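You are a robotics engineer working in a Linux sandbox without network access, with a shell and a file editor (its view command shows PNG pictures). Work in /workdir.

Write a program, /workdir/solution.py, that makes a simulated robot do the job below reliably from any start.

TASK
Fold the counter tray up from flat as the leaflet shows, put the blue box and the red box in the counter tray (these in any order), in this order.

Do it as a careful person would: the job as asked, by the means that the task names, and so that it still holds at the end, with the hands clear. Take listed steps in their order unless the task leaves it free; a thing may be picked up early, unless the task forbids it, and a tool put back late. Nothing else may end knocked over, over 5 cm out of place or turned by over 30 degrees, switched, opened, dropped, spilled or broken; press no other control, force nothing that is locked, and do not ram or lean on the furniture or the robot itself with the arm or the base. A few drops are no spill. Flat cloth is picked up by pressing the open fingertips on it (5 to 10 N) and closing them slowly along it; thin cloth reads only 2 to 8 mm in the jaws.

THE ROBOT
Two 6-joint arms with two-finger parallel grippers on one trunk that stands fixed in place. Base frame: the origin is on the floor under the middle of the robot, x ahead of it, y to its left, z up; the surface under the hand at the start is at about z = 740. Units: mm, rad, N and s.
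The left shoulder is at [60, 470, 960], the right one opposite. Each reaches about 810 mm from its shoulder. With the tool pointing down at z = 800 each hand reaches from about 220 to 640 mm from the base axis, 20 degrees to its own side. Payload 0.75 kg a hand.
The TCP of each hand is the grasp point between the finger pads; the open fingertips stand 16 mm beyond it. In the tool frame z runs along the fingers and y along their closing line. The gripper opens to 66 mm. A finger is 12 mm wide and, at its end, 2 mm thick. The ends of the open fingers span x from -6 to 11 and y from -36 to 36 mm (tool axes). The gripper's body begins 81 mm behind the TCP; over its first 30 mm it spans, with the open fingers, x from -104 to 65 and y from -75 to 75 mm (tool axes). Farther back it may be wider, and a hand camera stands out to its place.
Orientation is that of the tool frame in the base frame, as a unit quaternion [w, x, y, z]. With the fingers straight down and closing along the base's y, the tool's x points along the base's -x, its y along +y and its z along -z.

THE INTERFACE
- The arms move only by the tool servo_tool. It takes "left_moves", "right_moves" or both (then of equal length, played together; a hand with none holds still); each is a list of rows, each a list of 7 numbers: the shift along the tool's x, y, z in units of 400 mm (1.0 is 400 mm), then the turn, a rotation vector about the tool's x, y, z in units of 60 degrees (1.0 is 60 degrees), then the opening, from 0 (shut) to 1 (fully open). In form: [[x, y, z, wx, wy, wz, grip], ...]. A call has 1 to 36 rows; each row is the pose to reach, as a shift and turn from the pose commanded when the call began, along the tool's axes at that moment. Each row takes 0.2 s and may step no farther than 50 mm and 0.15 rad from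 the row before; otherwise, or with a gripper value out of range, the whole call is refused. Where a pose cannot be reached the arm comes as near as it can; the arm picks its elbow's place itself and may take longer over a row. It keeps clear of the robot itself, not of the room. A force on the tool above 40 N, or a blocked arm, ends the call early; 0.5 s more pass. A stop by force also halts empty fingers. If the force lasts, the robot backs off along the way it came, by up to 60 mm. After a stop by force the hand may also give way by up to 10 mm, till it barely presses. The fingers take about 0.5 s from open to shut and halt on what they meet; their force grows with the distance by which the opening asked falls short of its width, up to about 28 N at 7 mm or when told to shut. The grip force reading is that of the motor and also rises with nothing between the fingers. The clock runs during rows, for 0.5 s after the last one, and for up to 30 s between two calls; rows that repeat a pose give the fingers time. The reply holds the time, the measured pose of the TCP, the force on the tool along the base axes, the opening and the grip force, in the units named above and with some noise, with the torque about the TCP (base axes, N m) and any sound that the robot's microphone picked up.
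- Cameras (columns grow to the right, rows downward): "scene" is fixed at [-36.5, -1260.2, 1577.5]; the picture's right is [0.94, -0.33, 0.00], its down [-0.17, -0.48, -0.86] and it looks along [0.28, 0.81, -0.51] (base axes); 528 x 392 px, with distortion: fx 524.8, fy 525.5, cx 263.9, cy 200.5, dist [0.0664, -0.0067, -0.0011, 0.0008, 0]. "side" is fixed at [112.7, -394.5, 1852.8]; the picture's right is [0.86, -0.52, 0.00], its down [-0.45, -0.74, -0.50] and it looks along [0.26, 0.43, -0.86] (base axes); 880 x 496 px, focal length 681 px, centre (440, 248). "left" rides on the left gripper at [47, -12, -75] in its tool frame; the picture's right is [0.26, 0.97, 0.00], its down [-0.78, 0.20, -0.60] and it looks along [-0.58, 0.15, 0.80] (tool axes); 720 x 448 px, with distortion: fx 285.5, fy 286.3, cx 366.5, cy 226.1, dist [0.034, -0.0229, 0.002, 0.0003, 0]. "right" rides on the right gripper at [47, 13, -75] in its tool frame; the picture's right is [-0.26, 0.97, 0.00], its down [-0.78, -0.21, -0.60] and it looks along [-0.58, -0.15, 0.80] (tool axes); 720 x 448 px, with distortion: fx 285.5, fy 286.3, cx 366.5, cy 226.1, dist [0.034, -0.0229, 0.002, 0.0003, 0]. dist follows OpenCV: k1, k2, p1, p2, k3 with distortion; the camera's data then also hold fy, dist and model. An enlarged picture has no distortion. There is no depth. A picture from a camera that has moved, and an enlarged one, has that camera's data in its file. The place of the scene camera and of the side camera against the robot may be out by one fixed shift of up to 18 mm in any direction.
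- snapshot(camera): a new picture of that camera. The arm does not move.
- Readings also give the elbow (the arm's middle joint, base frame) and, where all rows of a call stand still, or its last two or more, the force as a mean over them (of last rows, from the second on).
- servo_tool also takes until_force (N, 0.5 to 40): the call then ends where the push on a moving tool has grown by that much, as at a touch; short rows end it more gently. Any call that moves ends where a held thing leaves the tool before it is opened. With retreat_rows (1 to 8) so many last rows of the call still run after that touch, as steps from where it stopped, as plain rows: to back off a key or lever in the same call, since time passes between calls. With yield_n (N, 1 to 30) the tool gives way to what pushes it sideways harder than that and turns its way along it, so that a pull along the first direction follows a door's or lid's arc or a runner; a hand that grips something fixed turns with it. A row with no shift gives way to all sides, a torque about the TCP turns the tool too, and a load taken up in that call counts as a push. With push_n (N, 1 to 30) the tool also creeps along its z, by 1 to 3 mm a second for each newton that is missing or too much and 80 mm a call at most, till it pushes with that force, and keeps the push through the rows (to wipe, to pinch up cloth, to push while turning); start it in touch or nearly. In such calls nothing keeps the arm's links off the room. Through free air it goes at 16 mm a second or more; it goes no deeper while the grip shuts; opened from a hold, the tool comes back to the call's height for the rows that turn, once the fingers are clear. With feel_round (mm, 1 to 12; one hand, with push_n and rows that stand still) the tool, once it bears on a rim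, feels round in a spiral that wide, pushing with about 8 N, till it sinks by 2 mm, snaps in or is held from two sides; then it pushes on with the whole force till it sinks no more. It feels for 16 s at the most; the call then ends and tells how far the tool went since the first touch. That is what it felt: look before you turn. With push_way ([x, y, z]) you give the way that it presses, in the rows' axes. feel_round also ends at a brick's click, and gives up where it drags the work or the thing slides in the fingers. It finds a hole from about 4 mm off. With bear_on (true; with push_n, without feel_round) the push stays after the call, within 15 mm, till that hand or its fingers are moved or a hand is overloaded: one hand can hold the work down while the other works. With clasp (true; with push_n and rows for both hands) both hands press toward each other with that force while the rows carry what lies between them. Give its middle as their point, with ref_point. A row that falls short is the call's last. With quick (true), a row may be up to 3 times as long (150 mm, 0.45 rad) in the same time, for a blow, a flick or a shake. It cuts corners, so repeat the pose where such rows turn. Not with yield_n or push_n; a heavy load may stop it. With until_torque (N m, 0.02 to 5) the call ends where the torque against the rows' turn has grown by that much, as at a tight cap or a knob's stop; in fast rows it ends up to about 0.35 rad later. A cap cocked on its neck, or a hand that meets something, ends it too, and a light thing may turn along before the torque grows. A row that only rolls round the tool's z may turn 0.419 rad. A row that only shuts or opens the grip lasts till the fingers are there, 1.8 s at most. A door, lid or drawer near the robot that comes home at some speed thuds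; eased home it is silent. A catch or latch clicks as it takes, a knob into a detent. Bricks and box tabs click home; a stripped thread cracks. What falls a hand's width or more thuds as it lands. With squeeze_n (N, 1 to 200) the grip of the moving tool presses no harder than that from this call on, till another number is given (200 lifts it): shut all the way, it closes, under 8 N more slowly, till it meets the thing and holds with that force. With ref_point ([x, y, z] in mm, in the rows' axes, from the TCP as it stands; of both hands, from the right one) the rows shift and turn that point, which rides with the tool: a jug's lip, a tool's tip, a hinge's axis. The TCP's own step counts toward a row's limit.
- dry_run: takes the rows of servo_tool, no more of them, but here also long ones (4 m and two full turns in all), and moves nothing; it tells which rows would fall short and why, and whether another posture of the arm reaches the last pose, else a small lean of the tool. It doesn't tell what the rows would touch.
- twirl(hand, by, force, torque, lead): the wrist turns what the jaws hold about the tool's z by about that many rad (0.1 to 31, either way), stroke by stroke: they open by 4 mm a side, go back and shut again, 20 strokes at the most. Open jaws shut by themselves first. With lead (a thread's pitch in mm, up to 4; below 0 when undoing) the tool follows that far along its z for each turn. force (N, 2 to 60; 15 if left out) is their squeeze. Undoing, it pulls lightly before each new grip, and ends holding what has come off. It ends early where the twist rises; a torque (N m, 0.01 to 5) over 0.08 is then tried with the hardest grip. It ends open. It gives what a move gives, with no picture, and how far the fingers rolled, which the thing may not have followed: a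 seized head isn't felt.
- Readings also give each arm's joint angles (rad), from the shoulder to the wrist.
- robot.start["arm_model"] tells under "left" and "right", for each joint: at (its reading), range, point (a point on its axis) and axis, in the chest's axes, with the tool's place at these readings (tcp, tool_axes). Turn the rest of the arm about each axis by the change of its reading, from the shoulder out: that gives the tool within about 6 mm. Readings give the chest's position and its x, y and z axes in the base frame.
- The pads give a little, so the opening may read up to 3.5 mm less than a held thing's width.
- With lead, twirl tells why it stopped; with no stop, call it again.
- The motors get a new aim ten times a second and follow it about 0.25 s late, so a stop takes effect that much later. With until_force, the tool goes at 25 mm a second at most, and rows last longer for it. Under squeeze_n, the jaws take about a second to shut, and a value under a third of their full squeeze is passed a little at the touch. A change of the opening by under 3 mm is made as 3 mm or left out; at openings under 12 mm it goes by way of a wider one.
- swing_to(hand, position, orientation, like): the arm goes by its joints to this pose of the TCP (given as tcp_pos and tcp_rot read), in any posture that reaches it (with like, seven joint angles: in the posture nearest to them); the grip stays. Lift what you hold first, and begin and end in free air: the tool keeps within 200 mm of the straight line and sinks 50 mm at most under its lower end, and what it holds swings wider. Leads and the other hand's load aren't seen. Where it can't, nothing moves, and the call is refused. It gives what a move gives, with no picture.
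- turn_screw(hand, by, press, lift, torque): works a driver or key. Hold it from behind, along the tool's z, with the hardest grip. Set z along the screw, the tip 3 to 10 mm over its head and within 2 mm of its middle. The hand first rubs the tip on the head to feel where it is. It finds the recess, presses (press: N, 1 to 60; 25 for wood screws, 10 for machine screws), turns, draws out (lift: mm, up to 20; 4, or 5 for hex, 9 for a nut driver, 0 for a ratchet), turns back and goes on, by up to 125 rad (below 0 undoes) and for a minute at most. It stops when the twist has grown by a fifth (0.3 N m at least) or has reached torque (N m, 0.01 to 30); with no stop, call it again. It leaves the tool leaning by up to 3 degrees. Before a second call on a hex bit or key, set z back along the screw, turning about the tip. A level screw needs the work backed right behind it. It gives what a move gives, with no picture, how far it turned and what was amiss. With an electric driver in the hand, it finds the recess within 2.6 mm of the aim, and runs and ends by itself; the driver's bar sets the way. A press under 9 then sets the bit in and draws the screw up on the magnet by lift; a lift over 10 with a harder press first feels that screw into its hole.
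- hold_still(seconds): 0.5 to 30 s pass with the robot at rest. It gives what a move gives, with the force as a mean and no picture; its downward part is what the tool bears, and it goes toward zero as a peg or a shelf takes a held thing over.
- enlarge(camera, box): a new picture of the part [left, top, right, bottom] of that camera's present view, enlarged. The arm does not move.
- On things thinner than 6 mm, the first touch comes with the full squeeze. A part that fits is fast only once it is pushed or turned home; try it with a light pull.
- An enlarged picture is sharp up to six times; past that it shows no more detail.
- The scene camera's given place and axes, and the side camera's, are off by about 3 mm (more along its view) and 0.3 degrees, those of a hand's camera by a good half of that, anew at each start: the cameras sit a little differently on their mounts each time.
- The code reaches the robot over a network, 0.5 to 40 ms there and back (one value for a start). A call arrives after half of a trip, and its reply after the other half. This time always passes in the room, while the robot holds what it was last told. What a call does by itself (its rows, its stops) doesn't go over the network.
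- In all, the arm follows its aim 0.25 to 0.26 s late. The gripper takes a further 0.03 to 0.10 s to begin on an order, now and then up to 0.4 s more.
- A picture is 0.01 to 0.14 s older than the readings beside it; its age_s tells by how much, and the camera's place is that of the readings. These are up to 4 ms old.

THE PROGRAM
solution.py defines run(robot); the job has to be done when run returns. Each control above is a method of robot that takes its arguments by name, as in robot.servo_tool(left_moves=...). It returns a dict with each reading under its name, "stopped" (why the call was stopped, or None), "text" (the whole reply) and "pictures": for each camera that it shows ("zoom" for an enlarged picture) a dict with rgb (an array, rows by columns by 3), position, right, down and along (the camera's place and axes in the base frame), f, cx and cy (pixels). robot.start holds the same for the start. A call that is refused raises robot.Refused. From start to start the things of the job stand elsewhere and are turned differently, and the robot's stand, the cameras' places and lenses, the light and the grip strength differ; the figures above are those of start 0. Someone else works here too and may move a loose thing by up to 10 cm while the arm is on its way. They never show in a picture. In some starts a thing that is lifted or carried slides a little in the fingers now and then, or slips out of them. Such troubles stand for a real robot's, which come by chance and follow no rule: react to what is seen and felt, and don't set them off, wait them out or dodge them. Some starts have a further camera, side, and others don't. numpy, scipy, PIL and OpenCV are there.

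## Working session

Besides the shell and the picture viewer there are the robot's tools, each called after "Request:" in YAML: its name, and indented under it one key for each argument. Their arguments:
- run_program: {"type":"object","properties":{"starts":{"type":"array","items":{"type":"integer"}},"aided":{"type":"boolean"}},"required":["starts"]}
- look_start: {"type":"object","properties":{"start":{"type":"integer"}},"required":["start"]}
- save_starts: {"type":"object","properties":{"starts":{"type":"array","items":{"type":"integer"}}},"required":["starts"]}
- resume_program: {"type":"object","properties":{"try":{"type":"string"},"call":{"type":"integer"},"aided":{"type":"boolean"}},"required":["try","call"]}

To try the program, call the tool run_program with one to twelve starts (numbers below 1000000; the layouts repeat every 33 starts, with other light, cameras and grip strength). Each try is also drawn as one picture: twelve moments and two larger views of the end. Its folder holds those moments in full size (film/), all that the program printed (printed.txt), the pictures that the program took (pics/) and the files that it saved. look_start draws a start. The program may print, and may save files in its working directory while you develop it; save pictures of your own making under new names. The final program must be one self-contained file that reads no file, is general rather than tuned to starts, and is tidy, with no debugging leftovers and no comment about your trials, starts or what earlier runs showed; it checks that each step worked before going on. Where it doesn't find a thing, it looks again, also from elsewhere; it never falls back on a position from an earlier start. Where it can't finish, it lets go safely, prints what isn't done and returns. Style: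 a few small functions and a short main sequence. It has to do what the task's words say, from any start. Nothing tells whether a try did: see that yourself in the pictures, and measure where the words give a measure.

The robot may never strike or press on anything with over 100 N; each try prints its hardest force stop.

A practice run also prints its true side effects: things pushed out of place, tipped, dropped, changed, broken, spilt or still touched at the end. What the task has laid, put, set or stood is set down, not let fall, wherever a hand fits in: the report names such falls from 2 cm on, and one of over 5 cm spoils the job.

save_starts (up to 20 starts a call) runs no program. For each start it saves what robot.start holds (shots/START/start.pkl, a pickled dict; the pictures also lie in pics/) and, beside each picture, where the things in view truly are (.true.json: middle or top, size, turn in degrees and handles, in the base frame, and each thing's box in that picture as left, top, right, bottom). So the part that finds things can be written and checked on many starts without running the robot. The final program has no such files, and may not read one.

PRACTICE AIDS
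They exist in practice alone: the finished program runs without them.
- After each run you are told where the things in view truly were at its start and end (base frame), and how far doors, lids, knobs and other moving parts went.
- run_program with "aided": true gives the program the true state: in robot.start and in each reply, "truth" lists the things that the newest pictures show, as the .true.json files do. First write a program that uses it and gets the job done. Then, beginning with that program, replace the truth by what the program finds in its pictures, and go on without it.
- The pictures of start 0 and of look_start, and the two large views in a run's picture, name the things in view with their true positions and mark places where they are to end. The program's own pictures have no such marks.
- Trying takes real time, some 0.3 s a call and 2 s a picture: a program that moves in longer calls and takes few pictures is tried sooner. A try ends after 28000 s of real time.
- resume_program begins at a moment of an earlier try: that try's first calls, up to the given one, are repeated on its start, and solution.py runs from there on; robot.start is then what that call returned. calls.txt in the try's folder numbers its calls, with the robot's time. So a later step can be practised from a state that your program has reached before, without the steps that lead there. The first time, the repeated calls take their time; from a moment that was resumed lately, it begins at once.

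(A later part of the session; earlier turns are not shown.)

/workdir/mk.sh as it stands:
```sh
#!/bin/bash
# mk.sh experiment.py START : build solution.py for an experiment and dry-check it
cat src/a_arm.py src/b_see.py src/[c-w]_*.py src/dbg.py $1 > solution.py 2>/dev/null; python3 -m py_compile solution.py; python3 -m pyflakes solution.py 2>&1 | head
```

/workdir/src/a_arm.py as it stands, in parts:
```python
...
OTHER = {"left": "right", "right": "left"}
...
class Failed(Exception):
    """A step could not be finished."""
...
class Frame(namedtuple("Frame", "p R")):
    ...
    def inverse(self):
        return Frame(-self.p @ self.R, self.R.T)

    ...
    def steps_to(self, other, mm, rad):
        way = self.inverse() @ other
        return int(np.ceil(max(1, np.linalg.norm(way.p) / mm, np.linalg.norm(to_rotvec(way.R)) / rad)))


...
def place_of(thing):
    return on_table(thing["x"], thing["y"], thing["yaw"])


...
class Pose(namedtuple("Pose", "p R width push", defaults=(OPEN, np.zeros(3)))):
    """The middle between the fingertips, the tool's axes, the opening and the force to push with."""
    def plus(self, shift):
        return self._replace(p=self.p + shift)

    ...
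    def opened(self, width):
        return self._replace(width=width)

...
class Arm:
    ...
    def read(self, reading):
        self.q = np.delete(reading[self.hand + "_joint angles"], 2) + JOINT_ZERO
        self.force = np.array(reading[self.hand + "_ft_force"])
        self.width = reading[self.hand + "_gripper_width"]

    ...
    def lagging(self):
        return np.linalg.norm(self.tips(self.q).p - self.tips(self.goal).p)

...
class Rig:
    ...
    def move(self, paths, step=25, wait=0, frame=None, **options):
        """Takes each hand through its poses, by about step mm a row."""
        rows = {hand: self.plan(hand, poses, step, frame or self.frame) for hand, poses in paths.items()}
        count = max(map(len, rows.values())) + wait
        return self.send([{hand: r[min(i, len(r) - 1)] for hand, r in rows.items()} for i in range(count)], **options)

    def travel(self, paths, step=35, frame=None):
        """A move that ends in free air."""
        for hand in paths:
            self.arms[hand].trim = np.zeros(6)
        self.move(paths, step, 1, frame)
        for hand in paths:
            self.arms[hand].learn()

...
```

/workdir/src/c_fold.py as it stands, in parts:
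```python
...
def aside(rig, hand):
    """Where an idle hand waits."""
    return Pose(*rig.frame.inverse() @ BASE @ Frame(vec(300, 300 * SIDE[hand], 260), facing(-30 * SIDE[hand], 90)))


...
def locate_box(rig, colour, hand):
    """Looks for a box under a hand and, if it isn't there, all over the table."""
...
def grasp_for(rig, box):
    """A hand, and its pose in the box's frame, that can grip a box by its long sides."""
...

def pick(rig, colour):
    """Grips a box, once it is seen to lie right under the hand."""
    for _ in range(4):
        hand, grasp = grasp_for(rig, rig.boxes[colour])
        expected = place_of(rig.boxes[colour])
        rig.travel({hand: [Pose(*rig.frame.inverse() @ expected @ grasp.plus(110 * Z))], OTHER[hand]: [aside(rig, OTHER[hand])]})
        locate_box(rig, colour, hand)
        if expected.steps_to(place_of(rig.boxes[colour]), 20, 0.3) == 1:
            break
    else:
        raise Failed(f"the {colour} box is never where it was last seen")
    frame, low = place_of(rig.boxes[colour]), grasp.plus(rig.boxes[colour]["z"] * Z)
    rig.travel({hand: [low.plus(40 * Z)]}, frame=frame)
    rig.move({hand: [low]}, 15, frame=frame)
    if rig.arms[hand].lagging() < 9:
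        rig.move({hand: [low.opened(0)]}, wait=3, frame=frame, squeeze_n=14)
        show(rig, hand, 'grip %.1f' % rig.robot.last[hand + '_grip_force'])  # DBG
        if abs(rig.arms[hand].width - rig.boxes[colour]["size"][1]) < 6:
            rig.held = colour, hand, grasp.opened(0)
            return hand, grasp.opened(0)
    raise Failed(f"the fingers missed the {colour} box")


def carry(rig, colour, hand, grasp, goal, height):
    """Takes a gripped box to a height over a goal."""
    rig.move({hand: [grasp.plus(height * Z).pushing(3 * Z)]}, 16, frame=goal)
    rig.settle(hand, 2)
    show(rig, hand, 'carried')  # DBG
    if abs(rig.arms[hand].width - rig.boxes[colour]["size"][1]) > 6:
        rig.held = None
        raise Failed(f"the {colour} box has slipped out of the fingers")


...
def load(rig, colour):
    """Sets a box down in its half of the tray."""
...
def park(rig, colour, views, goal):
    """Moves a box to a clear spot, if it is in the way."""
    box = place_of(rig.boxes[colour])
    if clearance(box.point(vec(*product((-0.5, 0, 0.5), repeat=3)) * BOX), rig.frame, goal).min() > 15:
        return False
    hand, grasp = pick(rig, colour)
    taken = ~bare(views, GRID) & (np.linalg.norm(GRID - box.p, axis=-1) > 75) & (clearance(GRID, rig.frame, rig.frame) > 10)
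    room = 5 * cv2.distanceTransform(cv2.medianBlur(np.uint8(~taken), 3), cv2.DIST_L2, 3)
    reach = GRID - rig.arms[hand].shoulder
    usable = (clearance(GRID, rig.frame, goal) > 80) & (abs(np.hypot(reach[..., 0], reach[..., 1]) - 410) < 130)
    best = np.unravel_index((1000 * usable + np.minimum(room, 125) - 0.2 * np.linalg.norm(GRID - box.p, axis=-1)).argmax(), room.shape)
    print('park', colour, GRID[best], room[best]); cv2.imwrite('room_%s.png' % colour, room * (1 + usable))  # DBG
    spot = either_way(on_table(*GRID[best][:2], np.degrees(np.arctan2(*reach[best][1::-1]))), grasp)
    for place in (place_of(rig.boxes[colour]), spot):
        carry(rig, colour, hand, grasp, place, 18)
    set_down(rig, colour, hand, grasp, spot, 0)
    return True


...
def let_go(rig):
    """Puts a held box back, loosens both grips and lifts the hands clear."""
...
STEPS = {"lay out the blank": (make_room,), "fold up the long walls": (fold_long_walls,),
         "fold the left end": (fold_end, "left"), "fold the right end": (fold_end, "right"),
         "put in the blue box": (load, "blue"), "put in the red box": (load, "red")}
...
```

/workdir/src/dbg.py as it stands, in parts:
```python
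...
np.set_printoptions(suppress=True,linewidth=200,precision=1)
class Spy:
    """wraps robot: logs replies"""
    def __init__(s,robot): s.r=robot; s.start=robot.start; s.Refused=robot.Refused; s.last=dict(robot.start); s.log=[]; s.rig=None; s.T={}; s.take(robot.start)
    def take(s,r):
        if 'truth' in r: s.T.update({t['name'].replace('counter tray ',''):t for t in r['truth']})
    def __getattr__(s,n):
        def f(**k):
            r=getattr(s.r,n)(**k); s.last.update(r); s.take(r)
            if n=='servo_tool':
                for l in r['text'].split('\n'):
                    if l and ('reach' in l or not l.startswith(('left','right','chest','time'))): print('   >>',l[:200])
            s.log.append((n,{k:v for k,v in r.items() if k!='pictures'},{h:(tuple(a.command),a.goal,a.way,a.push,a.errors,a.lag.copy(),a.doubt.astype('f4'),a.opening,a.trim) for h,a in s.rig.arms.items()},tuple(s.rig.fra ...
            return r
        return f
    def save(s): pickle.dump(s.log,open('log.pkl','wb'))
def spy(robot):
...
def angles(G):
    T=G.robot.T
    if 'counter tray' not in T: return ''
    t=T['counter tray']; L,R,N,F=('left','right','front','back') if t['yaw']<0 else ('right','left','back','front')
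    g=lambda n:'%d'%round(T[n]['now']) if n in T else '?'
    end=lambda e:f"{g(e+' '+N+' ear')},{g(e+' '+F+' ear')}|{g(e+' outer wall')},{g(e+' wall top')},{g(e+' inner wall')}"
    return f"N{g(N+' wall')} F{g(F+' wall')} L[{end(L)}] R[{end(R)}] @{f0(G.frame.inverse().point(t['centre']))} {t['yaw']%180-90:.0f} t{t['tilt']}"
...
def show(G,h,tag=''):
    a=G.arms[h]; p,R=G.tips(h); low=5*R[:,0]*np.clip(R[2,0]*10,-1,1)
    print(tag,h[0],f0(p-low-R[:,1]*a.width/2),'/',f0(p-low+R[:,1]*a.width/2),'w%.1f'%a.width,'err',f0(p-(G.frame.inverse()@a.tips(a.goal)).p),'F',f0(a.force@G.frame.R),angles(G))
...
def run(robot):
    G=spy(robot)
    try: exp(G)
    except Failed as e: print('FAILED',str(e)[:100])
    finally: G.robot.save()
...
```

Request:
run_program:
  starts: [15]
  aided: true

```text
start 15: the program ran to its end; ended at 648 s after 303 calls; force stops 1, the hardest at 40 N; side effects: none; picture: runs/049_start15/film.png
truly, at the start (base frame, mm): counter tray middle [395.0, 1.0, 741.0], turned 25.0 degrees; blue box middle [288.0, 273.0, 761.0], turned -26.0 degrees; counter tray inside top [394.0, 4.0, 743.0], turned 25.0 degrees; red box middle [391.0, -230.0, 761.0], turned 1.0 degrees; counter tray left front ear middle [330.0, -132.0, 741.0], turned to 0.0 degrees (shut 90.0, open 0.0); counter tray back wall middle [356.0, 85.0, 741.0], turned to 0.0 degrees (shut 90.0, open 0.0); counter tray left outer wall middle [287.0, -51.0, 741.0], turned to 0.0 degrees (shut 90.0, open 0.0); counter tray left wall top middle [258.0, -65.0, 741.0], turned to 0.0 degrees (shut 90.0, open 0.0); counter tray left inner wall middle [229.0, -78.0, 741.0], turned to 0.0 degrees (shut 90.0, open 0.0); counter tray front wall middle [435.0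, -84.0, 741.0], turned to 0.0 degrees (shut 90.0, open 0.0); counter tray right back ear middle [461.0, 133.0, 741.0], turned to 0.0 degrees (shut 90.0, open 0.0); counter tray left back ear middle [251.0, 34.0, 741.0], turned to 0.0 degrees (shut 90.0, open 0.0); counter tray right outer wall middle [504.0, 52.0, 741.0], turned to 0.0 degrees (shut 90.0, open 0.0); counter tray right wall top middle [533.0, 66.0, 741.0], turned to 0.0 degrees (shut 90.0, open 0.0); counter tray right front ear middle [540.0, -33.0, 741.0], turned to 0.0 degrees (shut 90.0, open 0.0); counter tray right inner wall middle [562.0, 79.0, 741.0], turned to 0.0 degrees (shut 90.0, open 0.0)
truly, at the end (base frame, mm): counter tray middle [402.0, 12.0, 741.0], turned 85.0 degrees; blue box middle [406.0, 47.0, 764.0], turned -5.0 degrees; counter tray inside top [398.0, 12.0, 743.0], turned 85.0 degrees; red box middle [399.0, -25.0, 764.0], turned -5.0 degrees; counter tray right wall top middle [410.0, 99.0, 799.0], turned to 92.3 degrees (shut 90.0, open 0.0); counter tray left wall top middle [395.0, -76.0, 799.0], turned to 92.7 degrees (shut 90.0, open 0.0); counter tray right outer wall middle [410.0, 102.0, 771.0], turned to 89.5 degrees (shut 90.0, open 0.0); counter tray left outer wall middle [395.0, -79.0, 771.0], turned to 89.5 degrees (shut 90.0, open 0.0); counter tray right inner wall middle [409.0, 95.0, 771.0], turned to 87.0 degrees (shut 90.0, open 0.0); counter tray right back ear middle [374.0, 102.0, 769.0], turned to 89.6 degrees (shut 90.0, open 0.0); counter tray left inner wall middle [395.0, -72.0, 771.0], turned to 86.6 degrees (shut 90.0, open 0.0); counter tray left front ear middle [430.0, -79.0, 769.0], turned to 89.6 degrees (shut 90.0, open 0.0); counter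 tray right front ear middle [445.0, 96.0, 769.0], turned to 89.6 degrees (shut 90.0, open 0.0); counter tray left back ear middle [360.0, -73.0, 769.0], turned to 89.6 degrees (shut 90.0, open 0.0); counter tray back wall middle [339.0, 17.0, 771.0], turned to 89.9 degrees (shut 90.0, open 0.0); counter tray front wall middle [466.0, 6.0, 771.0], turned to 90.7 degrees (shut 90.0, open 0.0)
truly, parts that move: counter tray left front ear turns from 90 (shut) to 0 (open) degrees: 0 at the start, -11.4 to 172 on the way, 89.6 at the end; counter tray back wall turns from 90 (shut) to 0 (open) degrees: 0 at the start, 0 to 146.9 on the way, 89.9 at the end; counter tray left outer wall turns from 90 (shut) to 0 (open) degrees: 0 at the start, 0 to 90.4 on the way, 89.5 at the end; counter tray left wall top turns from 90 (shut) to 0 (open) degrees: 0 at the start, 0 to 98.1 on the way, 92.7 at the end; counter tray left inner wall turns from 90 (shut) to 0 (open) degrees: 0 at the start, 0 to 103.5 on the way, 86.6 at the end; counter tray front wall turns from 90 (shut) to 0 (open) degrees: 0 at the start, 0 to 140.2 on the way, 90.7 at the end; counter tray right back ear turns from 90 (shut) to 0 (open) degrees: 0 at the start, -27.9 to 172 on the way, 89.6 at the end; counter tray left back ear turns from 90 (shut) to 0 (open) degrees: 0 at the start, -27.9 to 172 on the way, 89.6 at the end
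93,87] @4,-2,1 -5 t0
   >> stops so far: 1, the hardest at 40 N
carried l -97,460,104 / -97,511,104 w51.3 err 0,0,-1 F -1,0,-9 N90 F91 L[90,90|90,92,87] R[90,90|90,93,87] @4,-2,1 -5 t0
   >> stops so far: 1, the hardest at 40 N
#268 m0.001  -3.8 3.8 0.3 wa-+2
   >> stops so far: 1, the hardest at 40 N
carried l 1,9,105 / 0,60,106 w51.3 err 1,1,0 F -9,10,-4 N90 F91 L[90,90|90,92,87] R[90,90|90,93,87] @4,-3,1 -5 t0
   >> stops so far: 1, the hardest at 40 N
#271 m0.002  -3.8 3.3 0.3 wa-+2
   >> stops so far: 1, the hardest at 40 N
carried l 1,8,105 / 1,59,105 w51.3 err 1,1,0 F -10,11,-4 N90 F91 L[90,90|90,92,87] R[90,90|90,93,87] @4,-3,1 -5 t0
   >> stops so far: 1, the hardest at 40 N
down l 1,8,28 / 1,60,28 w51.3 err 1,1,0 F 4,-3,11 N90 F91 L[90,90|90,92,87] R[90,90|90,93,87] @4,-3,1 -5 t0
   >> stops so far: 1, the hardest at 40 N
   >> stops so far: 1, the hardest at 40 N
box m0.005
#276 blue  blue -4,2,0
   >> stops so far: 1, the hardest at 40 N
#279 m0.004  -3.8 2.6 0.0
   >> stops so far: 1, the hardest at 40 N
#282 m0.005  -3.8 2.6 -0.1
   >> stops so far: 1, the hardest at 40 N
box m0.004
#284 red  red -4,4,1
   >> stops so far: 1, the hardest at 40 N
   >> stops so far: 1, the hardest at 40 N
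   >> stops so far: 1, the hardest at 40 N
grip 12.8 r 182,-268,21 / 156,-224,21 w51.6 err -1,-2,-4 F -8,-4,3 N90 F91 L[90,90|90,92,87] R[90,90|90,93,87] @4,-2,1 -5 t0
   >> stops so far: 1, the hardest at 40 N
   >> stops so far: 1, the hardest at 40 N
carried r 183,-267,106 / 157,-223,106 w51.6 err 0,-1,1 F 5,2,-9 N90 F91 L[90,90|90,92,87] R[90,90|90,93,87] @4,-2,1 -5 t0
   >> stops so far: 1, the hardest at 40 N
#291 m0.002  -3.8 -0.1 0.1
   >> stops so far: 1, the hardest at 40 N
   >> stops so far: 1, the hardest at 40 N
carried r 0,-58,106 / 0,-7,106 w51.6 err 0,0,1 F -4,-4,-4 N90 F91 L[90,90|90,92,87] R[90,90|90,93,87] @4,0,1 -5 t0
   >> stops so far: 1, the hardest at 40 N
#295 m0.002  -3.8 -0.1 0.3
   >> stops so far: 1, the hardest at 40 N
carried r 0,-59,104 / 0,-7,104 w51.6 err 0,0,-1 F -4,-7,-5 N90 F91 L[90,90|90,92,87] R[90,90|90,93,87] @4,0,1 -5 t0
   >> stops so far: 1, the hardest at 40 N
down r 0,-60,25 / 0,-9,25 w51.6 err 0,-2,-3 F 3,4,6 N90 F91 L[90,90|90,92,87] R[90,90|90,93,87] @4,0,1 -5 t0
   >> stops so far: 1, the hardest at 40 N
   >> stops so far: 1, the hardest at 40 N
box m0.051
#300 red  red -4,4,0
   >> stops so far: 1, the hardest at 40 N
#303 m0.010  -3.8 1.8 -0.1
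DONE N90 F91 L[90,90|90,92,87] R[90,90|90,93,87] @4,-1,1 -5 t0
```

```bash
cd /workdir; cp src/c_fold.py c_fold_v4.py; sed -i "s/not l.startswith(('left','right','chest','time'))/not l.startswith(('left','right','chest','time','stops so'))/" src/dbg.py; grep -v "stops so far" runs/049_start15/printed.txt | sed -n 22,95p | cut -c1-170
```

```text
down r 316,33,24 / 265,33,24 w51.6 err -1,1,-1 F -1,-11,4 N0 F0 L[0,0|0,0,0] R[0,0|0,0,0] @5,1,1 -65 t0
box m0.004
#36 red  red -5,6,0
#39 m0.005  -3.0 2.9 -0.0
slid l -105,15,3 / -105,15,3 w0.0 err -2,2,0 F 7,6,5 N0 F0 L[0,0|0,0,0] R[0,0|0,0,0] @1,6,1 -43 t0
slid r 96,-16,3 / 96,-16,3 w0.0 err 2,0,0 F 1,-12,13 N0 F0 L[0,0|0,0,0] R[0,0|0,0,0] @1,6,1 -43 t0
#45 m0.004  -3.0 3.3 -0.1
slid l -99,39,3 / -99,39,3 w0.0 err -2,2,0 F 7,3,4 N0 F0 L[0,0|0,0,0] R[0,0|0,0,0] @4,6,1 -11 t0
slid r 87,-50,3 / 87,-50,3 w0.0 err 3,-1,0 F -3,-13,13 N0 F0 L[0,0|0,0,0] R[0,0|0,0,0] @4,6,1 -11 t0
#51 m0.005  -3.5 3.4 -0.3
slid l -39,90,4 / -39,90,4 w0.0 err 1,1,1 F 10,-2,4 N0 F0 L[0,0|0,0,0] R[0,0|0,0,0] @1,-6,1 -5 t0
slid r 18,-103,3 / 18,-103,3 w0.0 err 0,-1,-1 F -9,-6,13 N0 F0 L[0,0|0,0,0] R[0,0|0,0,0] @1,-6,1 -5 t0
#57 m0.005  -3.3 3.7 0.2
slid l -21,99,3 / -21,99,3 w0.0 err 0,2,0 F 11,-3,4 N0 F0 L[0,0|0,0,0] R[0,0|0,0,0] @2,-4,1 -4 t0
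slid r 3,-102,3 / 3,-102,3 w0.0 err -1,-2,0 F -5,-7,15 N0 F0 L[0,0|0,0,0] R[0,0|0,0,0] @2,-4,1 -4 t0
#63 m0.005  -3.0 4.2 0.0
cal lrlrlrlrlrlr [0.8 0.5 0.4 0.2 0.3 0.3 0.4 0.3 0.7 0.5 0.6 0.5]
#81 calibrated  -3.5 2.6 0.3
#84 m0.004  -3.6 2.9 0.3
crease l -123,71,9 / -61,70,3 w61.8 err 1,0,0 F -11,6,22 N9 F0 L[0,0|0,0,0] R[0,0|0,0,0] @3,-2,2 -4 t0
crease l -110,71,35 / -65,71,2 w56.3 err -1,0,-2 F -6,1,21 N37 F0 L[0,0|0,0,0] R[0,0|0,0,0] @4,-2,2 -3 t0
crease l -117,71,19 / -64,71,4 w55.1 err 1,0,0 F 3,-5,7 N18 F0 L[0,0|0,0,0] R[0,0|0,0,0] @7,-1,2 -3 t0
#94 m0.004  -3.6 2.8 -0.2 wa-+2
crease l 59,68,4 / 121,68,10 w62.6 err -1,0,1 F 14,-9,10 N16 F9 L[0,0|0,0,0] R[0,0|0,0,0] @5,-2,1 -4 t0
crease l 61,68,3 / 98,68,29 w44.7 err -6,0,-5 F 4,-4,11 N16 F6 L[0,0|0,0,0] R[0,0|0,0,0] @5,-1,2 -4 t0
#103 m0.004  -4.3 2.8 -0.2 wa-+2
crease l 59,70,3 / 120,70,9 w61.8 err -2,0,0 F 14,-9,11 N16 F15 L[0,0|0,0,0] R[0,0|0,0,0] @4,-3,2 -4 t0
crease l 62,70,4 / 107,70,36 w54.8 err -2,0,-1 F 7,-7,11 N16 F39 L[0,0|0,0,0] R[0,0|0,0,0] @1,-3,2 -3 t0
crease l 63,70,3 / 114,71,18 w53.9 err -2,1,-1 F -6,5,18 N16 F20 L[0,0|0,0,0] R[0,0|0,0,0] @1,-2,2 -4 t0
#113 m0.004  -4.2 2.0 0.6 wa-+2
over l -32,56,23 / 33,55,34 w66.1 err -6,0,-3 F -11,8,20 N140 F14 L[-8,0|0,0,0] R[-8,0|0,0,0] @9,0,1 -6 t0
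#123 m0.004  -4.4 2.3 0.5 wa++2
over l -33,58,38 / 32,57,28 w66.1 err 6,2,1 F 11,-3,9 N88 F137 L[-13,-4|0,0,0] R[-13,-4|0,0,0] @2,2,1 -4 t0
#133 m0.003  -4.4 2.2 -0.0
#136 m0.003  -4.4 2.2 0.0
#141 m0.004  -3.5 2.6 0.1
ear l 58,58,10 / 66,58,10 w7.5 err -1,2,1 F -15,12,8 N87 F84 L[-13,172|0,0,0] R[-13,-1|0,0,0] @4,-2,2 -4 t0
#149 m0.004  -3.9 2.8 0.2
ear l -62,59,9 / -55,59,9 w6.4 err 5,3,0 F 5,1,3 N90 F84 L[172,93|0,0,0] R[-13,-1|0,0,0] @7,-3,1 -4 t0
#157 m0.004  -4.6 2.8 -0.4 wa-+2
broken l 2,143,8 / 2,156,15 w15.4 err 2,2,1 F -4,7,4 N84 F91 L[92,93|5,88,12] R[-13,-1|0,0,0] @3,-3,1 -4 t0
#168 m0.002  -5.1 0.1 -0.1
roll l 0,68,29 / 0,93,27 w25.2 err 0,0,-1 F -6,6,5 N86 F91 L[90,93|90,99,54] R[-13,-1|0,0,0] @5,-2,1 -4 t0
   >> stopped in row 5 (left hand): the held thing left the tool; the commanded pose is now the measured one
   >> heard: click, click
rock l 0,80,14 / 0,95,15 w14.8 err 0,2,1 F -11,13,2 N88 F91 L[90,90|90,80,99] R[-13,-1|1,0,0] @5,-1,2 -4 t0
#182 m0.003  -4.3 1.5 -0.1 to++11 in+-9
pressed l -20,85,60 / 19,85,60 w39.7 err -1,0,-1 F -6,5,24 N88 F91 L[90,90|90,93,87] R[-13,-1|1,0,0] @4,-1,2 -4 t0
#188 m0.003  -4.5 1.6 -0.1
#193 m0.003  -4.7 2.4 -0.1 wa-+2
ear r 65,-56,10 / 58,-56,10 w7.2 err -1,0,1 F -14,-14,6 N88 F91 L[90,90|90,92,87] R[-13,172|1,0,0] @5,-1,2 -5 t0
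#201 m0.003  -4.7 2.3 0.7 wa-+2
ear r -56,-56,8 / -63,-56,8 w7.0 err 3,0,-1 F 1,-3,7 N90 F91 L[90,90|90,92,87] R[172,92|0,0,0] @6,-1,1 -5 t0
#209 m0.003  -4.5 1.3 0.5 wa-+3
broken r 1,-156,16 / 2,-141,8 w16.8 err 2,-1,2 F -9,-16,5 N90 F91 L[90,90|90,92,87] R[94,92|6,89,12] @6,-2,1 -5 t0
#220 m0.003  -4.4 2.3 0.8 wa-+2
   >> stopped in row 33 (right hand): the held thing left the tool; the commanded pose is now the measured one
roll r -2,-92,28 / -2,-67,31 w25.5 err -2,1,0 F -7,-11,1 N90 F91 L[90,90|90,92,87] R[90,90|89,98,53] @5,-1,1 -5 t0
   >> heard: click, click
rock r 1,-93,17 / 1,-78,15 w14.8 err 0,0,3 F -9,-16,2 N90 F91 L[90,90|90,92,87] R[90,90|90,80,99] @6,-2,2 -5 t0
#234 m0.003  -5.1 2.9 0.5 to-+10 in--9 wa-+2
pressed r 21,-86,61 / -20,-85,61 w40.3 err 0,0,0 F -3,-5,24 N90 F91 L[90,90|90,92,87] R[90,90|90,93,87] @5,-2,2 -5 t0
#240 m0.004  -4.0 2.7 0.3 wa-+2
box m0.007
#242 blue  blue -4,3,0
   >> stopped in row 3 (left hand): the force on the tool passed its limit at 40 N (the readings are from after the stop); the commanded pose is now the measured one
stopped in row 3 (left hand): the force on the tool passed its limit at 40 N (the readings are from after the stop); the commanded pose is now the measured one
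#248 m0.004  -3.8 2.5 0.3 wa-+2
box m20.000
find blue [0.01, 0.01, 0.01, 0.12, 0.12, 0.12, 1.31, 0.97, 0.98]
#260 blue  blue -4,2,1
box m0.005
#262 blue  blue -4,3,1
grip 12.4 l -96,460,26 / -96,512,25 w51.3 err 1,0,0 F 3,1,10 N90 F91 L[90,90|90,92,87] R[90,90|90,93,87] @4,-2,1 -5 t0
```

View /workdir/runs/049_start15/film.png

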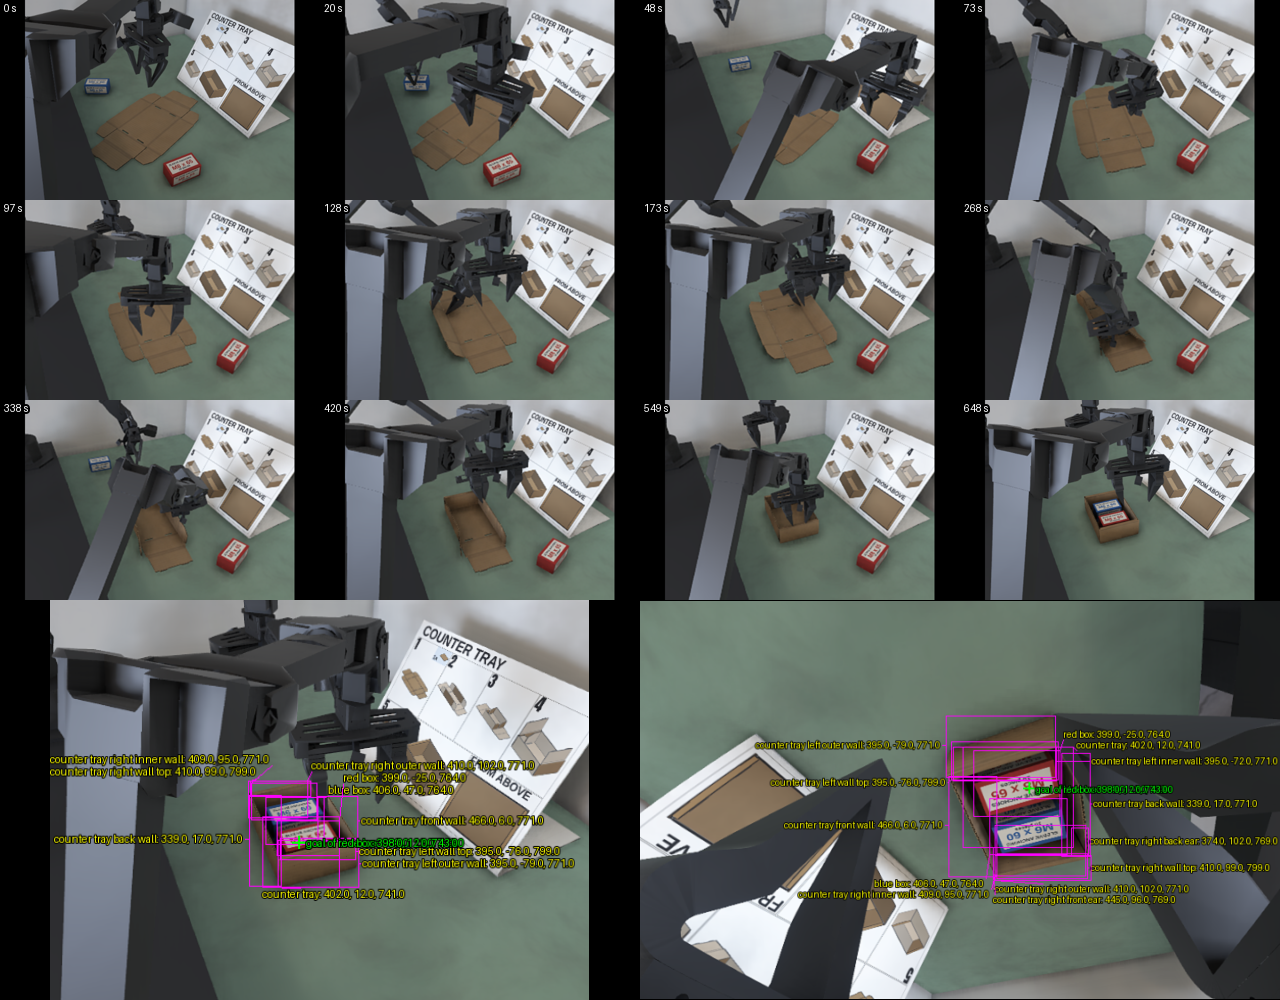

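```bash
cd /workdir && cat > lg3.py <<'E'
import pickle,glob,sys,numpy as np
np.set_printoptions(suppress=True,linewidth=200,precision=2)
l=pickle.load(open(glob.glob('runs/%s*'%sys.argv[1])[0]+'/log.pkl','rb')); h=sys.argv[2]
for i in range(int(sys.argv[3]),int(sys.argv[4])+1):
    n,r=l[i-1][:2]
    T={t['name']:t for t in r.get('truth',[])}
    b=' '.join('%s%s%d'%(k[0],np.int32(T[k]['centre']),T[k]['yaw']) for k in('blue box','red box','counter tray') if k in T)
    if n=='snapshot': print(i,'snap',b); continue
    print(i,r['time'],np.int32(r[h+'_tcp_pos']),'F',np.int32(r[h+'_ft_force']),r[h+'_gripper_width'],np.delete(r[h+'_joint angles'],2),b)
E
python3 lg3.py 049 left 238 250
```

```text
238 551.9 [397 180 966] F [-5  3 -2] 65.8 [ 0.68  0.3   1.48  0.07  1.33 -0.68] b[344 447 761]-4 r[ 549 -248  761]25 c[402  12 741]85
239 snap b[344 447 761]-4 r[ 549 -248  761]25 c[402  12 741]85
240 snap b[344 447 761]-4 r[ 549 -248  761]25 c[402  12 741]85
241 556.6 [345 441 887] F [7 0 0] 65.8 [ 0.06 -0.06  2.25  0.07  0.94  0.02] b[344 447 761]-4 r[ 549 -248  761]25 c[402  12 741]85
242 snap b[344 447 761]-4 r[ 549 -248  761]25 c[402  12 741]85
243 558.2 [346 444 821] F [1 0 2] 65.8 [0.06 0.11 2.33 0.07 0.68 0.03] b[346 504 761]-5 r[ 549 -248  761]25 c[402  12 741]85
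244 559.5 [346 445 797] F [-2  0  3] 65.8 [0.06 0.19 2.35 0.07 0.6  0.02] b[346 504 761]-5 r[ 549 -248  761]25 c[402  12 741]85
245 561.6 [346 443 887] F [ 0  0 -6] 65.8 [ 0.05 -0.06  2.25  0.07  0.93  0.03] b[346 504 761]-5 r[ 549 -248  761]25 c[402  12 741]85
246 564.8 [399 179 959] F [-7  6 -3] 65.8 [ 0.68  0.32  1.47  0.07  1.33 -0.68] b[346 504 761]-5 r[ 549 -248  761]25 c[402  12 741]85
247 snap b[346 504 761]-5 r[ 549 -248  761]25 c[402  12 741]85
248 snap b[346 504 761]-5 r[ 549 -248  761]25 c[402  12 741]85
249 569.6 [346 441 891] F [ 7 -1  0] 65.8 [ 0.06 -0.07  2.25  0.07  0.95  0.02] b[346 504 761]-5 r[ 549 -248  761]25 c[402  12 741]85
250 snap b[346 504 761]-5 r[ 549 -248  761]25 c[402  12 741]85
```

```bash
cd /workdir && python3 - <<'E'
s=open('src/c_fold.py').read()
a=s.index('def pick(rig, colour):'); b=s.index('def carry(rig')
new='''def lies_below(rig, colour, hand, pose):
    """Takes a hand to a pose over a box, and looks whether the box is still there."""
    expected = place_of(rig.boxes[colour])
    rig.travel({hand: [Pose(*rig.frame.inverse() @ expected @ pose)], OTHER[hand]: [aside(rig, OTHER[hand])]})
    locate_box(rig, colour, hand)
    return expected.steps_to(place_of(rig.boxes[colour]), 20, 0.3) == 1


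def pick(rig, colour):
    """Comes down on a box, watching it, and grips it."""
    for _ in range(4):
        hand, grasp = grasp_for(rig, rig.boxes[colour])
        if all(lies_below(rig, colour, hand, grasp.plus(height * Z)) for height in (110, 42)):
            break
    else:
        raise Failed(f"the {colour} box is never where it was last seen")
    frame, low = place_of(rig.boxes[colour]), grasp.plus(rig.boxes[colour]["z"] * Z)
    rig.travel({hand: [low.plus(30 * Z)]}, frame=frame)
    rig.move({hand: [low]}, 15, frame=frame, until_force=22)
    if rig.arms[hand].lagging() < 9:
        rig.move({hand: [low.opened(0)]}, wait=3, frame=frame, squeeze_n=14)
        show(rig, hand, 'grip %.1f' % rig.robot.last[hand + '_grip_force'])  # DBG
        if abs(rig.arms[hand].width - rig.boxes[colour]["size"][1]) < 6:
            rig.held = colour, hand, grasp.opened(0)
            return hand, grasp.opened(0)
    raise Failed(f"the fingers missed the {colour} box")


'''
open('src/c_fold.py','w').write(s[:a]+new+s[b:])
d=open('src/dbg.py').read()
if 'say=print' not in d:
    d=d.replace("class Spy:","say=print\nDBG=[]\ndef print(*a): DBG.append(' '.join(map(str,a)))\nclass Spy:")
    d=d.replace("def save(s): pickle","def save(s): open('dbg.txt','w').write('\\n'.join(DBG)+'\\n'); pickle")
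    d=d.replace("except Failed as e: print(","except Failed as e: say(")
    open('src/dbg.py','w').write(d)
E
sed -i "s/cv2.imwrite('room_%s.png' % colour, room \* (1 + usable))/cv2.imwrite('room_%s.png' % colour, np.uint8(np.clip(room * (1 + usable), 0, 255)))/" src/c_fold.py
cat > e17.py <<'E'
TRIES=3
def attempt(rig, step, *args):
    for _ in range(TRIES):
        try:
            step(rig, *args)
            return True
        except Failed as trouble:
            t='!! #%d %s %s | %s'%(len(rig.robot.log),step.__name__,str(trouble)[:80],angles(rig)); say(t); print(t)
            let_go(rig)
    return False
def exp(G):
    for k,st in STEPS.items():
        print('==',k)
        if not attempt(G,*st): say('NOT DONE',k); return
    say('DONE',angles(G))
E
sed -i 's/; python3 -m pyflakes.*//' mk.sh; ./mk.sh e17.py
```

```text
(no output)
```

Request:
run_program:
  starts: [22,3,17,0]
  aided: true

```text
start 22: the program ran to its end; ended at 586 s after 289 calls; force stops 0; side effects: none; picture: runs/050_start22/film.png
truly, at the start (base frame, mm): counter tray middle [406.0, 130.0, 741.0], turned -17.0 degrees; blue box middle [348.0, 454.0, 761.0], turned -139.0 degrees; counter tray inside top [408.0, 134.0, 743.0], turned -17.0 degrees; red box middle [592.0, -130.0, 761.0], turned 13.0 degrees; counter tray left front ear middle [268.0, 77.0, 741.0], turned to 0.0 degrees (shut 90.0, open 0.0); counter tray left back ear middle [323.0, 252.0, 741.0], turned to 0.0 degrees (shut 90.0, open 0.0); counter tray front wall middle [379.0, 41.0, 741.0], turned to 0.0 degrees (shut 90.0, open 0.0); counter tray back wall middle [434.0, 219.0, 741.0], turned to 0.0 degrees (shut 90.0, open 0.0); counter tray left outer wall middle [292.0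, 166.0, 741.0], turned to 0.0 degrees (shut 90.0, open 0.0); counter tray left wall top middle [261.0, 175.0, 741.0], turned to 0.0 degrees (shut 90.0, open 0.0); counter tray left inner wall middle [230.0, 185.0, 741.0], turned to 0.0 degrees (shut 90.0, open 0.0); counter tray right front ear middle [490.0, 8.0, 741.0], turned to 0.0 degrees (shut 90.0, open 0.0); counter tray right back ear middle [544.0, 184.0, 741.0], turned to 0.0 degrees (shut 90.0, open 0.0); counter tray right outer wall middle [521.0, 95.0, 741.0], turned to 0.0 degrees (shut 90.0, open 0.0); counter tray right wall top middle [552.0, 85.0, 741.0], turned to 0.0 degrees (shut 90.0, open 0.0); counter tray right inner wall middle [582.0, 76.0, 741.0], turned to 0.0 degrees (shut 90.0, open 0.0)
truly, at the end (base frame, mm): counter tray middle [394.0, 13.0, 741.0], turned -89.0 degrees; blue box middle [395.0, 51.0, 764.0], turned -180.0 degrees; counter tray inside top [398.0, 13.0, 743.0], turned -89.0 degrees; red box middle [397.0, -22.0, 764.0], turned 0.0 degrees; counter tray right wall top middle [395.0, -75.0, 799.0], turned to 92.4 degrees (shut 90.0, open 0.0); counter tray left wall top middle [394.0, 101.0, 799.0], turned to 91.6 degrees (shut 90.0, open 0.0); counter tray right outer wall middle [395.0, -78.0, 771.0], turned to 89.5 degrees (shut 90.0, open 0.0); counter tray left outer wall middle [394.0, 104.0, 771.0], turned to 89.5 degrees (shut 90.0, open 0.0); counter tray right inner wall middle [395.0, -71.0, 771.0], turned to 86.9 degrees (shut 90.0, open 0.0); counter tray left inner wall middle [394.0, 97.0, 771.0], turned to 87.7 degrees (shut 90.0, open 0.0); counter tray right back ear middle [430.0, -75.0, 769.0], turned to 89.6 degrees (shut 90.0, open 0.0);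 counter tray right front ear middle [360.0, -75.0, 769.0], turned to 89.6 degrees (shut 90.0, open 0.0); counter tray left back ear middle [429.0, 101.0, 769.0], turned to 89.6 degrees (shut 90.0, open 0.0); counter tray left front ear middle [358.0, 100.0, 769.0], turned to 89.6 degrees (shut 90.0, open 0.0); counter tray back wall middle [458.0, 13.0, 771.0], turned to 90.6 degrees (shut 90.0, open 0.0); counter tray front wall middle [331.0, 12.0, 771.0], turned to 90.2 degrees (shut 90.0, open 0.0)
truly, parts that move: counter tray left front ear turns from 90 (shut) to 0 (open) degrees: 0 at the start, -27.9 to 172 on the way, 89.6 at the end; counter tray left back ear turns from 90 (shut) to 0 (open) degrees: 0 at the start, -22.7 to 172 on the way, 89.6 at the end; counter tray front wall turns from 90 (shut) to 0 (open) degrees: 0 at the start, 0 to 146.5 on the way, 90.2 at the end; counter tray back wall turns from 90 (shut) to 0 (open) degrees: 0 at the start, 0 to 144.4 on the way, 90.6 at the end; counter tray left outer wall turns from 90 (shut) to 0 (open) degrees: 0 at the start, 0 to 90.4 on the way, 89.5 at the end; counter tray left wall top turns from 90 (shut) to 0 (open) degrees: 0 at the start, 0 to 98 on the way, 91.6 at the end; counter tray left inner wall turns from 90 (shut) to 0 (open) degrees: 0 at the start, 0 to 109.2 on the way, 87.7 at the end; counter tray right front ear turns from 90 (shut) to 0 (open) degrees: 0 at the start, -27.9 to 172 on the way, 89.6 at the end
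DONE N90 F91 L[90,90|90,92,88] R[90,90|90,92,87] @-2,1,1 1 t0

start 3: the program ran to its end; ended at 404 s after 206 calls; force stops 2, the hardest at 51 N; side effects: none; picture: runs/050_start3/film.png
truly, at the start (base frame, mm): counter tray middle [556.0, 286.0, 741.0], turned -96.0 degrees; blue box middle [371.0, 305.0, 761.0], turned -116.0 degrees; counter tray inside top [560.0, 285.0, 743.0], turned -96.0 degrees; red box middle [478.0, 9.0, 761.0], turned -144.0 degrees; long anchor bolt middle [401.0, -570.0, 798.0], turned -90.0 degrees; long anchor bolt middle [457.0, -570.0, 798.0], turned -90.0 degrees; long slit sleeve middle [401.0, -510.0, 786.0], turned -80.0 degrees; long slit sleeve middle [457.0, -510.0, 786.0], turned -115.0 degrees; long anchor bolt middle [513.0, -570.0, 798.0], turned -90.0 degrees; long slit sleeve middle [513.0, -510.0, 786.0], turned -55.0 degrees; drilled bolt holder middle [485.0, -540.0, 757.0], turned -90.0 degrees; long anchor bolt middle [569.0, -570.0, 798.0], turned -90.0 degrees; long slit sleeve middle [569.0, -510.0, 786.0], turned -90.0 degrees; counter tray left front ear middle [476.0, 410.0, 741.0], turned to 0.0 degrees (shut 90.0, open 0.0); counter tray front wall middle [463.0, 295.0, 741.0], turned to 0.0 degrees (shut 90.0, open 0.0); counter tray left outer wall middle [568.0, 405.0, 741.0], turned to 0.0 degrees (shut 90.0, open 0.0)
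truly, at the end (base frame, mm): counter tray middle [390.0, 18.0, 741.0], turned -86.0 degrees; blue box middle [408.0, 492.0, 761.0], turned 4.0 degrees; counter tray inside top [394.0, 18.0, 743.0], turned -86.0 degrees; red box middle [543.0, -242.0, 761.0], turned -156.0 degrees; counter tray back wall middle [457.0, 22.0, 771.0], turned to 84.1 degrees (shut 90.0, open 0.0); counter tray left front ear middle [303.0, 126.0, 766.0], turned to -17.3 degrees (shut 90.0, open 0.0); counter tray right back ear middle [466.0, -94.0, 769.0], turned to -1.0 degrees (shut 90.0, open 0.0); counter tray left back ear middle [423.0, 106.0, 772.0], turned to 91.9 degrees (shut 90.0, open 0.0); counter tray left outer wall middle [382.0, 137.0, 742.0], turned to 0.4 degrees (shut 90.0, open 0.0); counter tray left wall top middle [380.0, 170.0, 742.0], turned to 0.3 degrees (shut 90.0, open 0.0); counter tray left inner wall middle [378.0, 201.0, 742.0], turned to 0.3 degrees (shut 90.0, open 0.0); counter tray front wall middle [319.0, 13.0, 770.0], turned to 74.3 degrees (shut 90.0, open 0.0); counter tray right outer wall middle [399.0, -102.0, 742.0], turned to 0.5 degrees (shut 90.0, open 0.0); counter tray right wall top middle [401.0, -134.0, 742.0], turned to 0.9 degrees (shut 90.0, open 0.0); counter tray right front ear middle [319.0, -102.0, 766.0], turned to -17.3 degrees (shut 90.0, open 0.0); counter tray right inner wall middle [403.0, -166.0, 743.0], turned to 1.0 degrees (shut 90.0, open 0.0)
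truly, parts that move: counter tray left front ear turns from 90 (shut) to 0 (open) degrees: 0 at the start, -45.4 to 0 on the way, -17.3 at the end; counter tray front wall turns from 90 (shut) to 0 (open) degrees: 0 at the start, 0 to 151 on the way, 74.3 at the end; counter tray left outer wall turns from 90 (shut) to 0 (open) degrees: 0 at the start, 0 to 0.5 on the way, 0.4 at the end; counter tray right front ear turns from 90 (shut) to 0 (open) degrees: 0 at the start, -45.4 to 0 on the way, -17.3 at the end; counter tray right outer wall turns from 90 (shut) to 0 (open) degrees: 0 at the start, 0 to 2.3 on the way, 0.5 at the end; counter tray right wall top turns from 90 (shut) to 0 (open) degrees: 0 at the start, 0 to 1.6 on the way, 0.9 at the end; counter tray right inner wall turns from 90 (shut) to 0 (open) degrees: 0 at the start, 0 to 1.3 on the way, 1 at the end; counter tray left wall top turns from 90 (shut) to 0 (open) degrees: 0 at the start, 0 to 0.3 on the way, 0.3 at the end
!! #152 fold_end stopped in row 4 (left hand): the force on the tool passed its limit at 51 N (th | N75 F85 L[-18,92|0,0,0] R[-24,-1|0,0,0] @-1,-5,2 -1 t0
!! #167 fold_end stopped in row 4 (left hand): the force on the tool passed its limit at 45 N (th | N76 F85 L[-21,92|0,0,0] R[-23,-1|0,0,0] @-7,2,2 -1 t0
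!! #204 fold_end the fingers missed an ear | N74 F88 L[-17,92|0,0,0] R[-17,-1|0,1,1] @-12,4,2 4 t0
NOT DONE fold the left end

start 17: the program ran to its end; ended at 566 s after 273 calls; force stops 0; side effects: none; picture: runs/050_start17/film.png
truly, at the start (base frame, mm): counter tray middle [329.0, 140.0, 741.0], turned 83.0 degrees; blue box middle [258.0, 401.0, 761.0], turned 125.0 degrees; counter tray inside top [325.0, 141.0, 743.0], turned 83.0 degrees; red box middle [280.0, -125.0, 761.0], turned 102.0 degrees; counter tray left wall top middle [310.0, -11.0, 741.0], turned to 0.0 degrees (shut 90.0, open 0.0); counter tray left outer wall middle [314.0, 21.0, 741.0], turned to 0.0 degrees (shut 90.0, open 0.0); counter tray left inner wall middle [306.0, -42.0, 741.0], turned to 0.0 degrees (shut 90.0, open 0.0); counter tray left back ear middle [223.0, 37.0, 741.0], turned to 0.0 degrees (shut 90.0, open 0.0); counter tray right inner wall middle [352.0, 323.0, 741.0], turned to 0.0 degrees (shut 90.0, open 0.0); counter tray right wall top middle [348.0, 292.0, 741.0], turned to 0.0 degrees (shut 90.0, open 0.0); counter tray left front ear middle [405.0, 14.0, 741.0], turned to 0.0 degrees (shut 90.0, open 0.0); counter tray right outer wall middle [344.0, 259.0, 741.0], turned to 0.0 degrees (shut 90.0, open 0.0); counter tray back wall middle [237.0, 152.0, 741.0], turned to 0.0 degrees (shut 90.0, open 0.0); counter tray right front ear middle [435.0, 244.0, 741.0], turned to 0.0 degrees (shut 90.0, open 0.0); counter tray front wall middle [421.0, 129.0, 741.0], turned to 0.0 degrees (shut 90.0, open 0.0); counter tray right back ear middle [252.0, 267.0, 741.0], turned to 0.0 degrees (shut 90.0, open 0.0)
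truly, at the end (base frame, mm): counter tray middle [381.0, 20.0, 741.0], turned 88.0 degrees; blue box middle [384.0, 57.0, 764.0], turned 179.0 degrees; counter tray inside top [377.0, 20.0, 743.0], turned 88.0 degrees; red box middle [382.0, -16.0, 764.0], turned -2.0 degrees; counter tray right wall top middle [384.0, 108.0, 799.0], turned to 90.0 degrees (shut 90.0, open 0.0); counter tray left wall top middle [379.0, -68.0, 799.0], turned to 92.9 degrees (shut 90.0, open 0.0); counter tray right outer wall middle [384.0, 111.0, 771.0], turned to 89.5 degrees (shut 90.0, open 0.0); counter tray left outer wall middle [379.0, -71.0, 771.0], turned to 89.5 degrees (shut 90.0, open 0.0); counter tray right inner wall middle [384.0, 104.0, 771.0], turned to 89.3 degrees (shut 90.0, open 0.0); counter tray left inner wall middle [379.0, -64.0, 771.0], turned to 86.4 degrees (shut 90.0, open 0.0); counter tray right back ear middle [348.0, 109.0, 769.0], turned to 89.6 degrees (shut 90.0, open 0.0); counter tray left front ear middle [414.0, -69.0, 769.0], turned to 89.6 degrees (shut 90.0, open 0.0); counter tray right front ear middle [419.0, 106.0, 769.0], turned to 89.6 degrees (shut 90.0, open 0.0); counter tray left back ear middle [343.0, -67.0, 769.0], turned to 89.6 degrees (shut 90.0, open 0.0); counter tray back wall middle [317.0, 22.0, 771.0], turned to 89.7 degrees (shut 90.0, open 0.0); counter tray front wall middle [445.0, 18.0, 771.0], turned to 90.7 degrees (shut 90.0, open 0.0)
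truly, parts that move: counter tray left wall top turns from 90 (shut) to 0 (open) degrees: 0 at the start, 0 to 98.5 on the way, 92.9 at the end; counter tray left outer wall turns from 90 (shut) to 0 (open) degrees: 0 at the start, 0 to 90.4 on the way, 89.5 at the end; counter tray left inner wall turns from 90 (shut) to 0 (open) degrees: 0 at the start, 0 to 109 on the way, 86.4 at the end; counter tray left back ear turns from 90 (shut) to 0 (open) degrees: 0 at the start, -27.9 to 172 on the way, 89.6 at the end; counter tray right inner wall turns from 90 (shut) to 0 (open) degrees: 0 at the start, 0 to 109.2 on the way, 89.3 at the end; counter tray right wall top turns from 90 (shut) to 0 (open) degrees: 0 at the start, 0 to 97.9 on the way, 90 at the end; counter tray left front ear turns from 90 (shut) to 0 (open) degrees: 0 at the start, -22.1 to 172 on the way, 89.6 at the end; counter tray right outer wall turns from 90 (shut) to 0 (open) degrees: 0 at the start, 0 to 90.4 on the way, 89.5 at the end
DONE N90 F91 L[90,90|90,90,89] R[90,90|90,93,86] @-1,2,1 -2 t0

start 0: the program ran to its end; ended at 339 s after 182 calls; force stops 3, the hardest at 51 N; side effects: tray front is still touched; tray right back ear is still touched; picture: runs/050_start0/film.png
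truly, at the start (base frame, mm): counter tray middle [455.0, -5.0, 741.0], turned 74.0 degrees; blue box middle [411.0, 343.0, 761.0], turned 160.0 degrees; counter tray inside top [451.0, -4.0, 743.0], turned 74.0 degrees; red box middle [543.0, -225.0, 761.0], turned 176.0 degrees; long anchor bolt middle [401.0, -570.0, 798.0], turned -90.0 degrees; counter tray right back ear middle [399.0, 132.0, 741.0], turned to 0.0 degrees (shut 90.0, open 0.0); long slit sleeve middle [401.0, -510.0, 786.0], turned -80.0 degrees; long anchor bolt middle [513.0, -570.0, 798.0], turned -90.0 degrees; counter tray back wall middle [365.0, 21.0, 741.0], turned to 0.0 degrees (shut 90.0, open 0.0); long slit sleeve middle [457.0, -510.0, 786.0], turned -115.0 degrees; counter tray right outer wall middle [489.0, 110.0, 741.0], turned to 0.0 degrees (shut 90.0, open 0.0); drilled bolt holder middle [485.0, -540.0, 757.0], turned -90.0 degrees; counter tray right wall top middle [498.0, 141.0, 741.0], turned to 0.0 degrees (shut 90.0, open 0.0); counter tray right inner wall middle [507.0, 171.0, 741.0], turned to 0.0 degrees (shut 90.0, open 0.0); long anchor bolt middle [569.0, -570.0, 798.0], turned -90.0 degrees; long slit sleeve middle [513.0, -510.0, 786.0], turned -55.0 degrees
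truly, at the end (base frame, mm): counter tray middle [416.0, 17.0, 839.0], turned 89.0 degrees; blue box middle [416.0, 460.0, 761.0], turned 179.0 degrees; counter tray inside top [411.0, 17.0, 840.0], turned 89.0 degrees; red box middle [543.0, -225.0, 761.0], turned 176.0 degrees; counter tray front wall middle [470.0, 7.0, 887.0], turned to 84.8 degrees (shut 90.0, open 0.0); counter tray right back ear middle [328.0, 127.0, 857.0], turned to -38.4 degrees (shut 90.0, open 0.0); counter tray left front ear middle [468.0, -107.0, 863.0], turned to -0.9 degrees (shut 90.0, open 0.0); counter tray right outer wall middle [418.0, 135.0, 863.0], turned to 0.3 degrees (shut 90.0, open 0.0); counter tray right wall top middle [418.0, 167.0, 870.0], turned to 0.0 degrees (shut 90.0, open 0.0); counter tray right inner wall middle [419.0, 198.0, 876.0], turned to -0.0 degrees (shut 90.0, open 0.0); counter tray left outer wall middle [413.0, -100.0, 816.0], turned to 0.5 degrees (shut 90.0, open 0.0); counter tray right front ear middle [444.0, 94.0, 896.0], turned to 91.8 degrees (shut 90.0, open 0.0); counter tray back wall middle [341.0, 18.0, 845.0], turned to 79.4 degrees (shut 90.0, open 0.0); counter tray left wall top middle [412.0, -132.0, 810.0], turned to 1.2 degrees (shut 90.0, open 0.0); counter tray left back ear middle [332.0, -94.0, 817.0], turned to -17.5 degrees (shut 90.0, open 0.0); counter tray left inner wall middle [411.0, -164.0, 805.0], turned to 1.1 degrees (shut 90.0, open 0.0)
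truly, parts that move: counter tray right back ear turns from 90 (shut) to 0 (open) degrees: 0 at the start, -41.2 to 0 on the way, -38.4 at the end; counter tray back wall turns from 90 (shut) to 0 (open) degrees: 0 at the start, 0 to 149.9 on the way, 79.4 at the end; counter tray right outer wall turns from 90 (shut) to 0 (open) degrees: 0 at the start, 0 to 0.4 on the way, 0.3 at the end; counter tray right wall top turns from 90 (shut) to 0 (open) degrees: 0 at the start, 0 to 0.1 on the way, 0 at the end; counter tray right inner wall turns from 90 (shut) to 0 (open) degrees: 0 at the start, 0 to 0 on the way, -0 at the end; counter tray left inner wall turns from 90 (shut) to 0 (open) degrees: 0 at the start, 0 to 1.1 on the way, 1.1 at the end; counter tray left wall top turns from 90 (shut) to 0 (open) degrees: 0 at the start, 0 to 1.3 on the way, 1.2 at the end; counter tray left back ear turns from 90 (shut) to 0 (open) degrees: 0 at the start, -41.2 to 0 on the way, -17.5 at the end
!! #142 fold_end stopped in row 4 (left hand): the force on the tool passed its limit at 51 N (th | N82 F85 L[-9,92|0,0,0] R[-20,-1|0,0,0] @0,-5,2 0 t0
!! #165 fold_end stopped in row 4 (left hand): the force on the tool passed its limit at 48 N (th | N74 F85 L[-16,92|0,0,0] R[-22,-1|0,0,0] @3,-6,2 0 t0
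!! #180 fold_end stopped in row 4 (left hand): the force on the tool passed its limit at 40 N (th | N74 F85 L[-20,92|0,0,0] R[-18,-1|0,0,0] @-3,1,2 -1 t0
NOT DONE fold the left end
```

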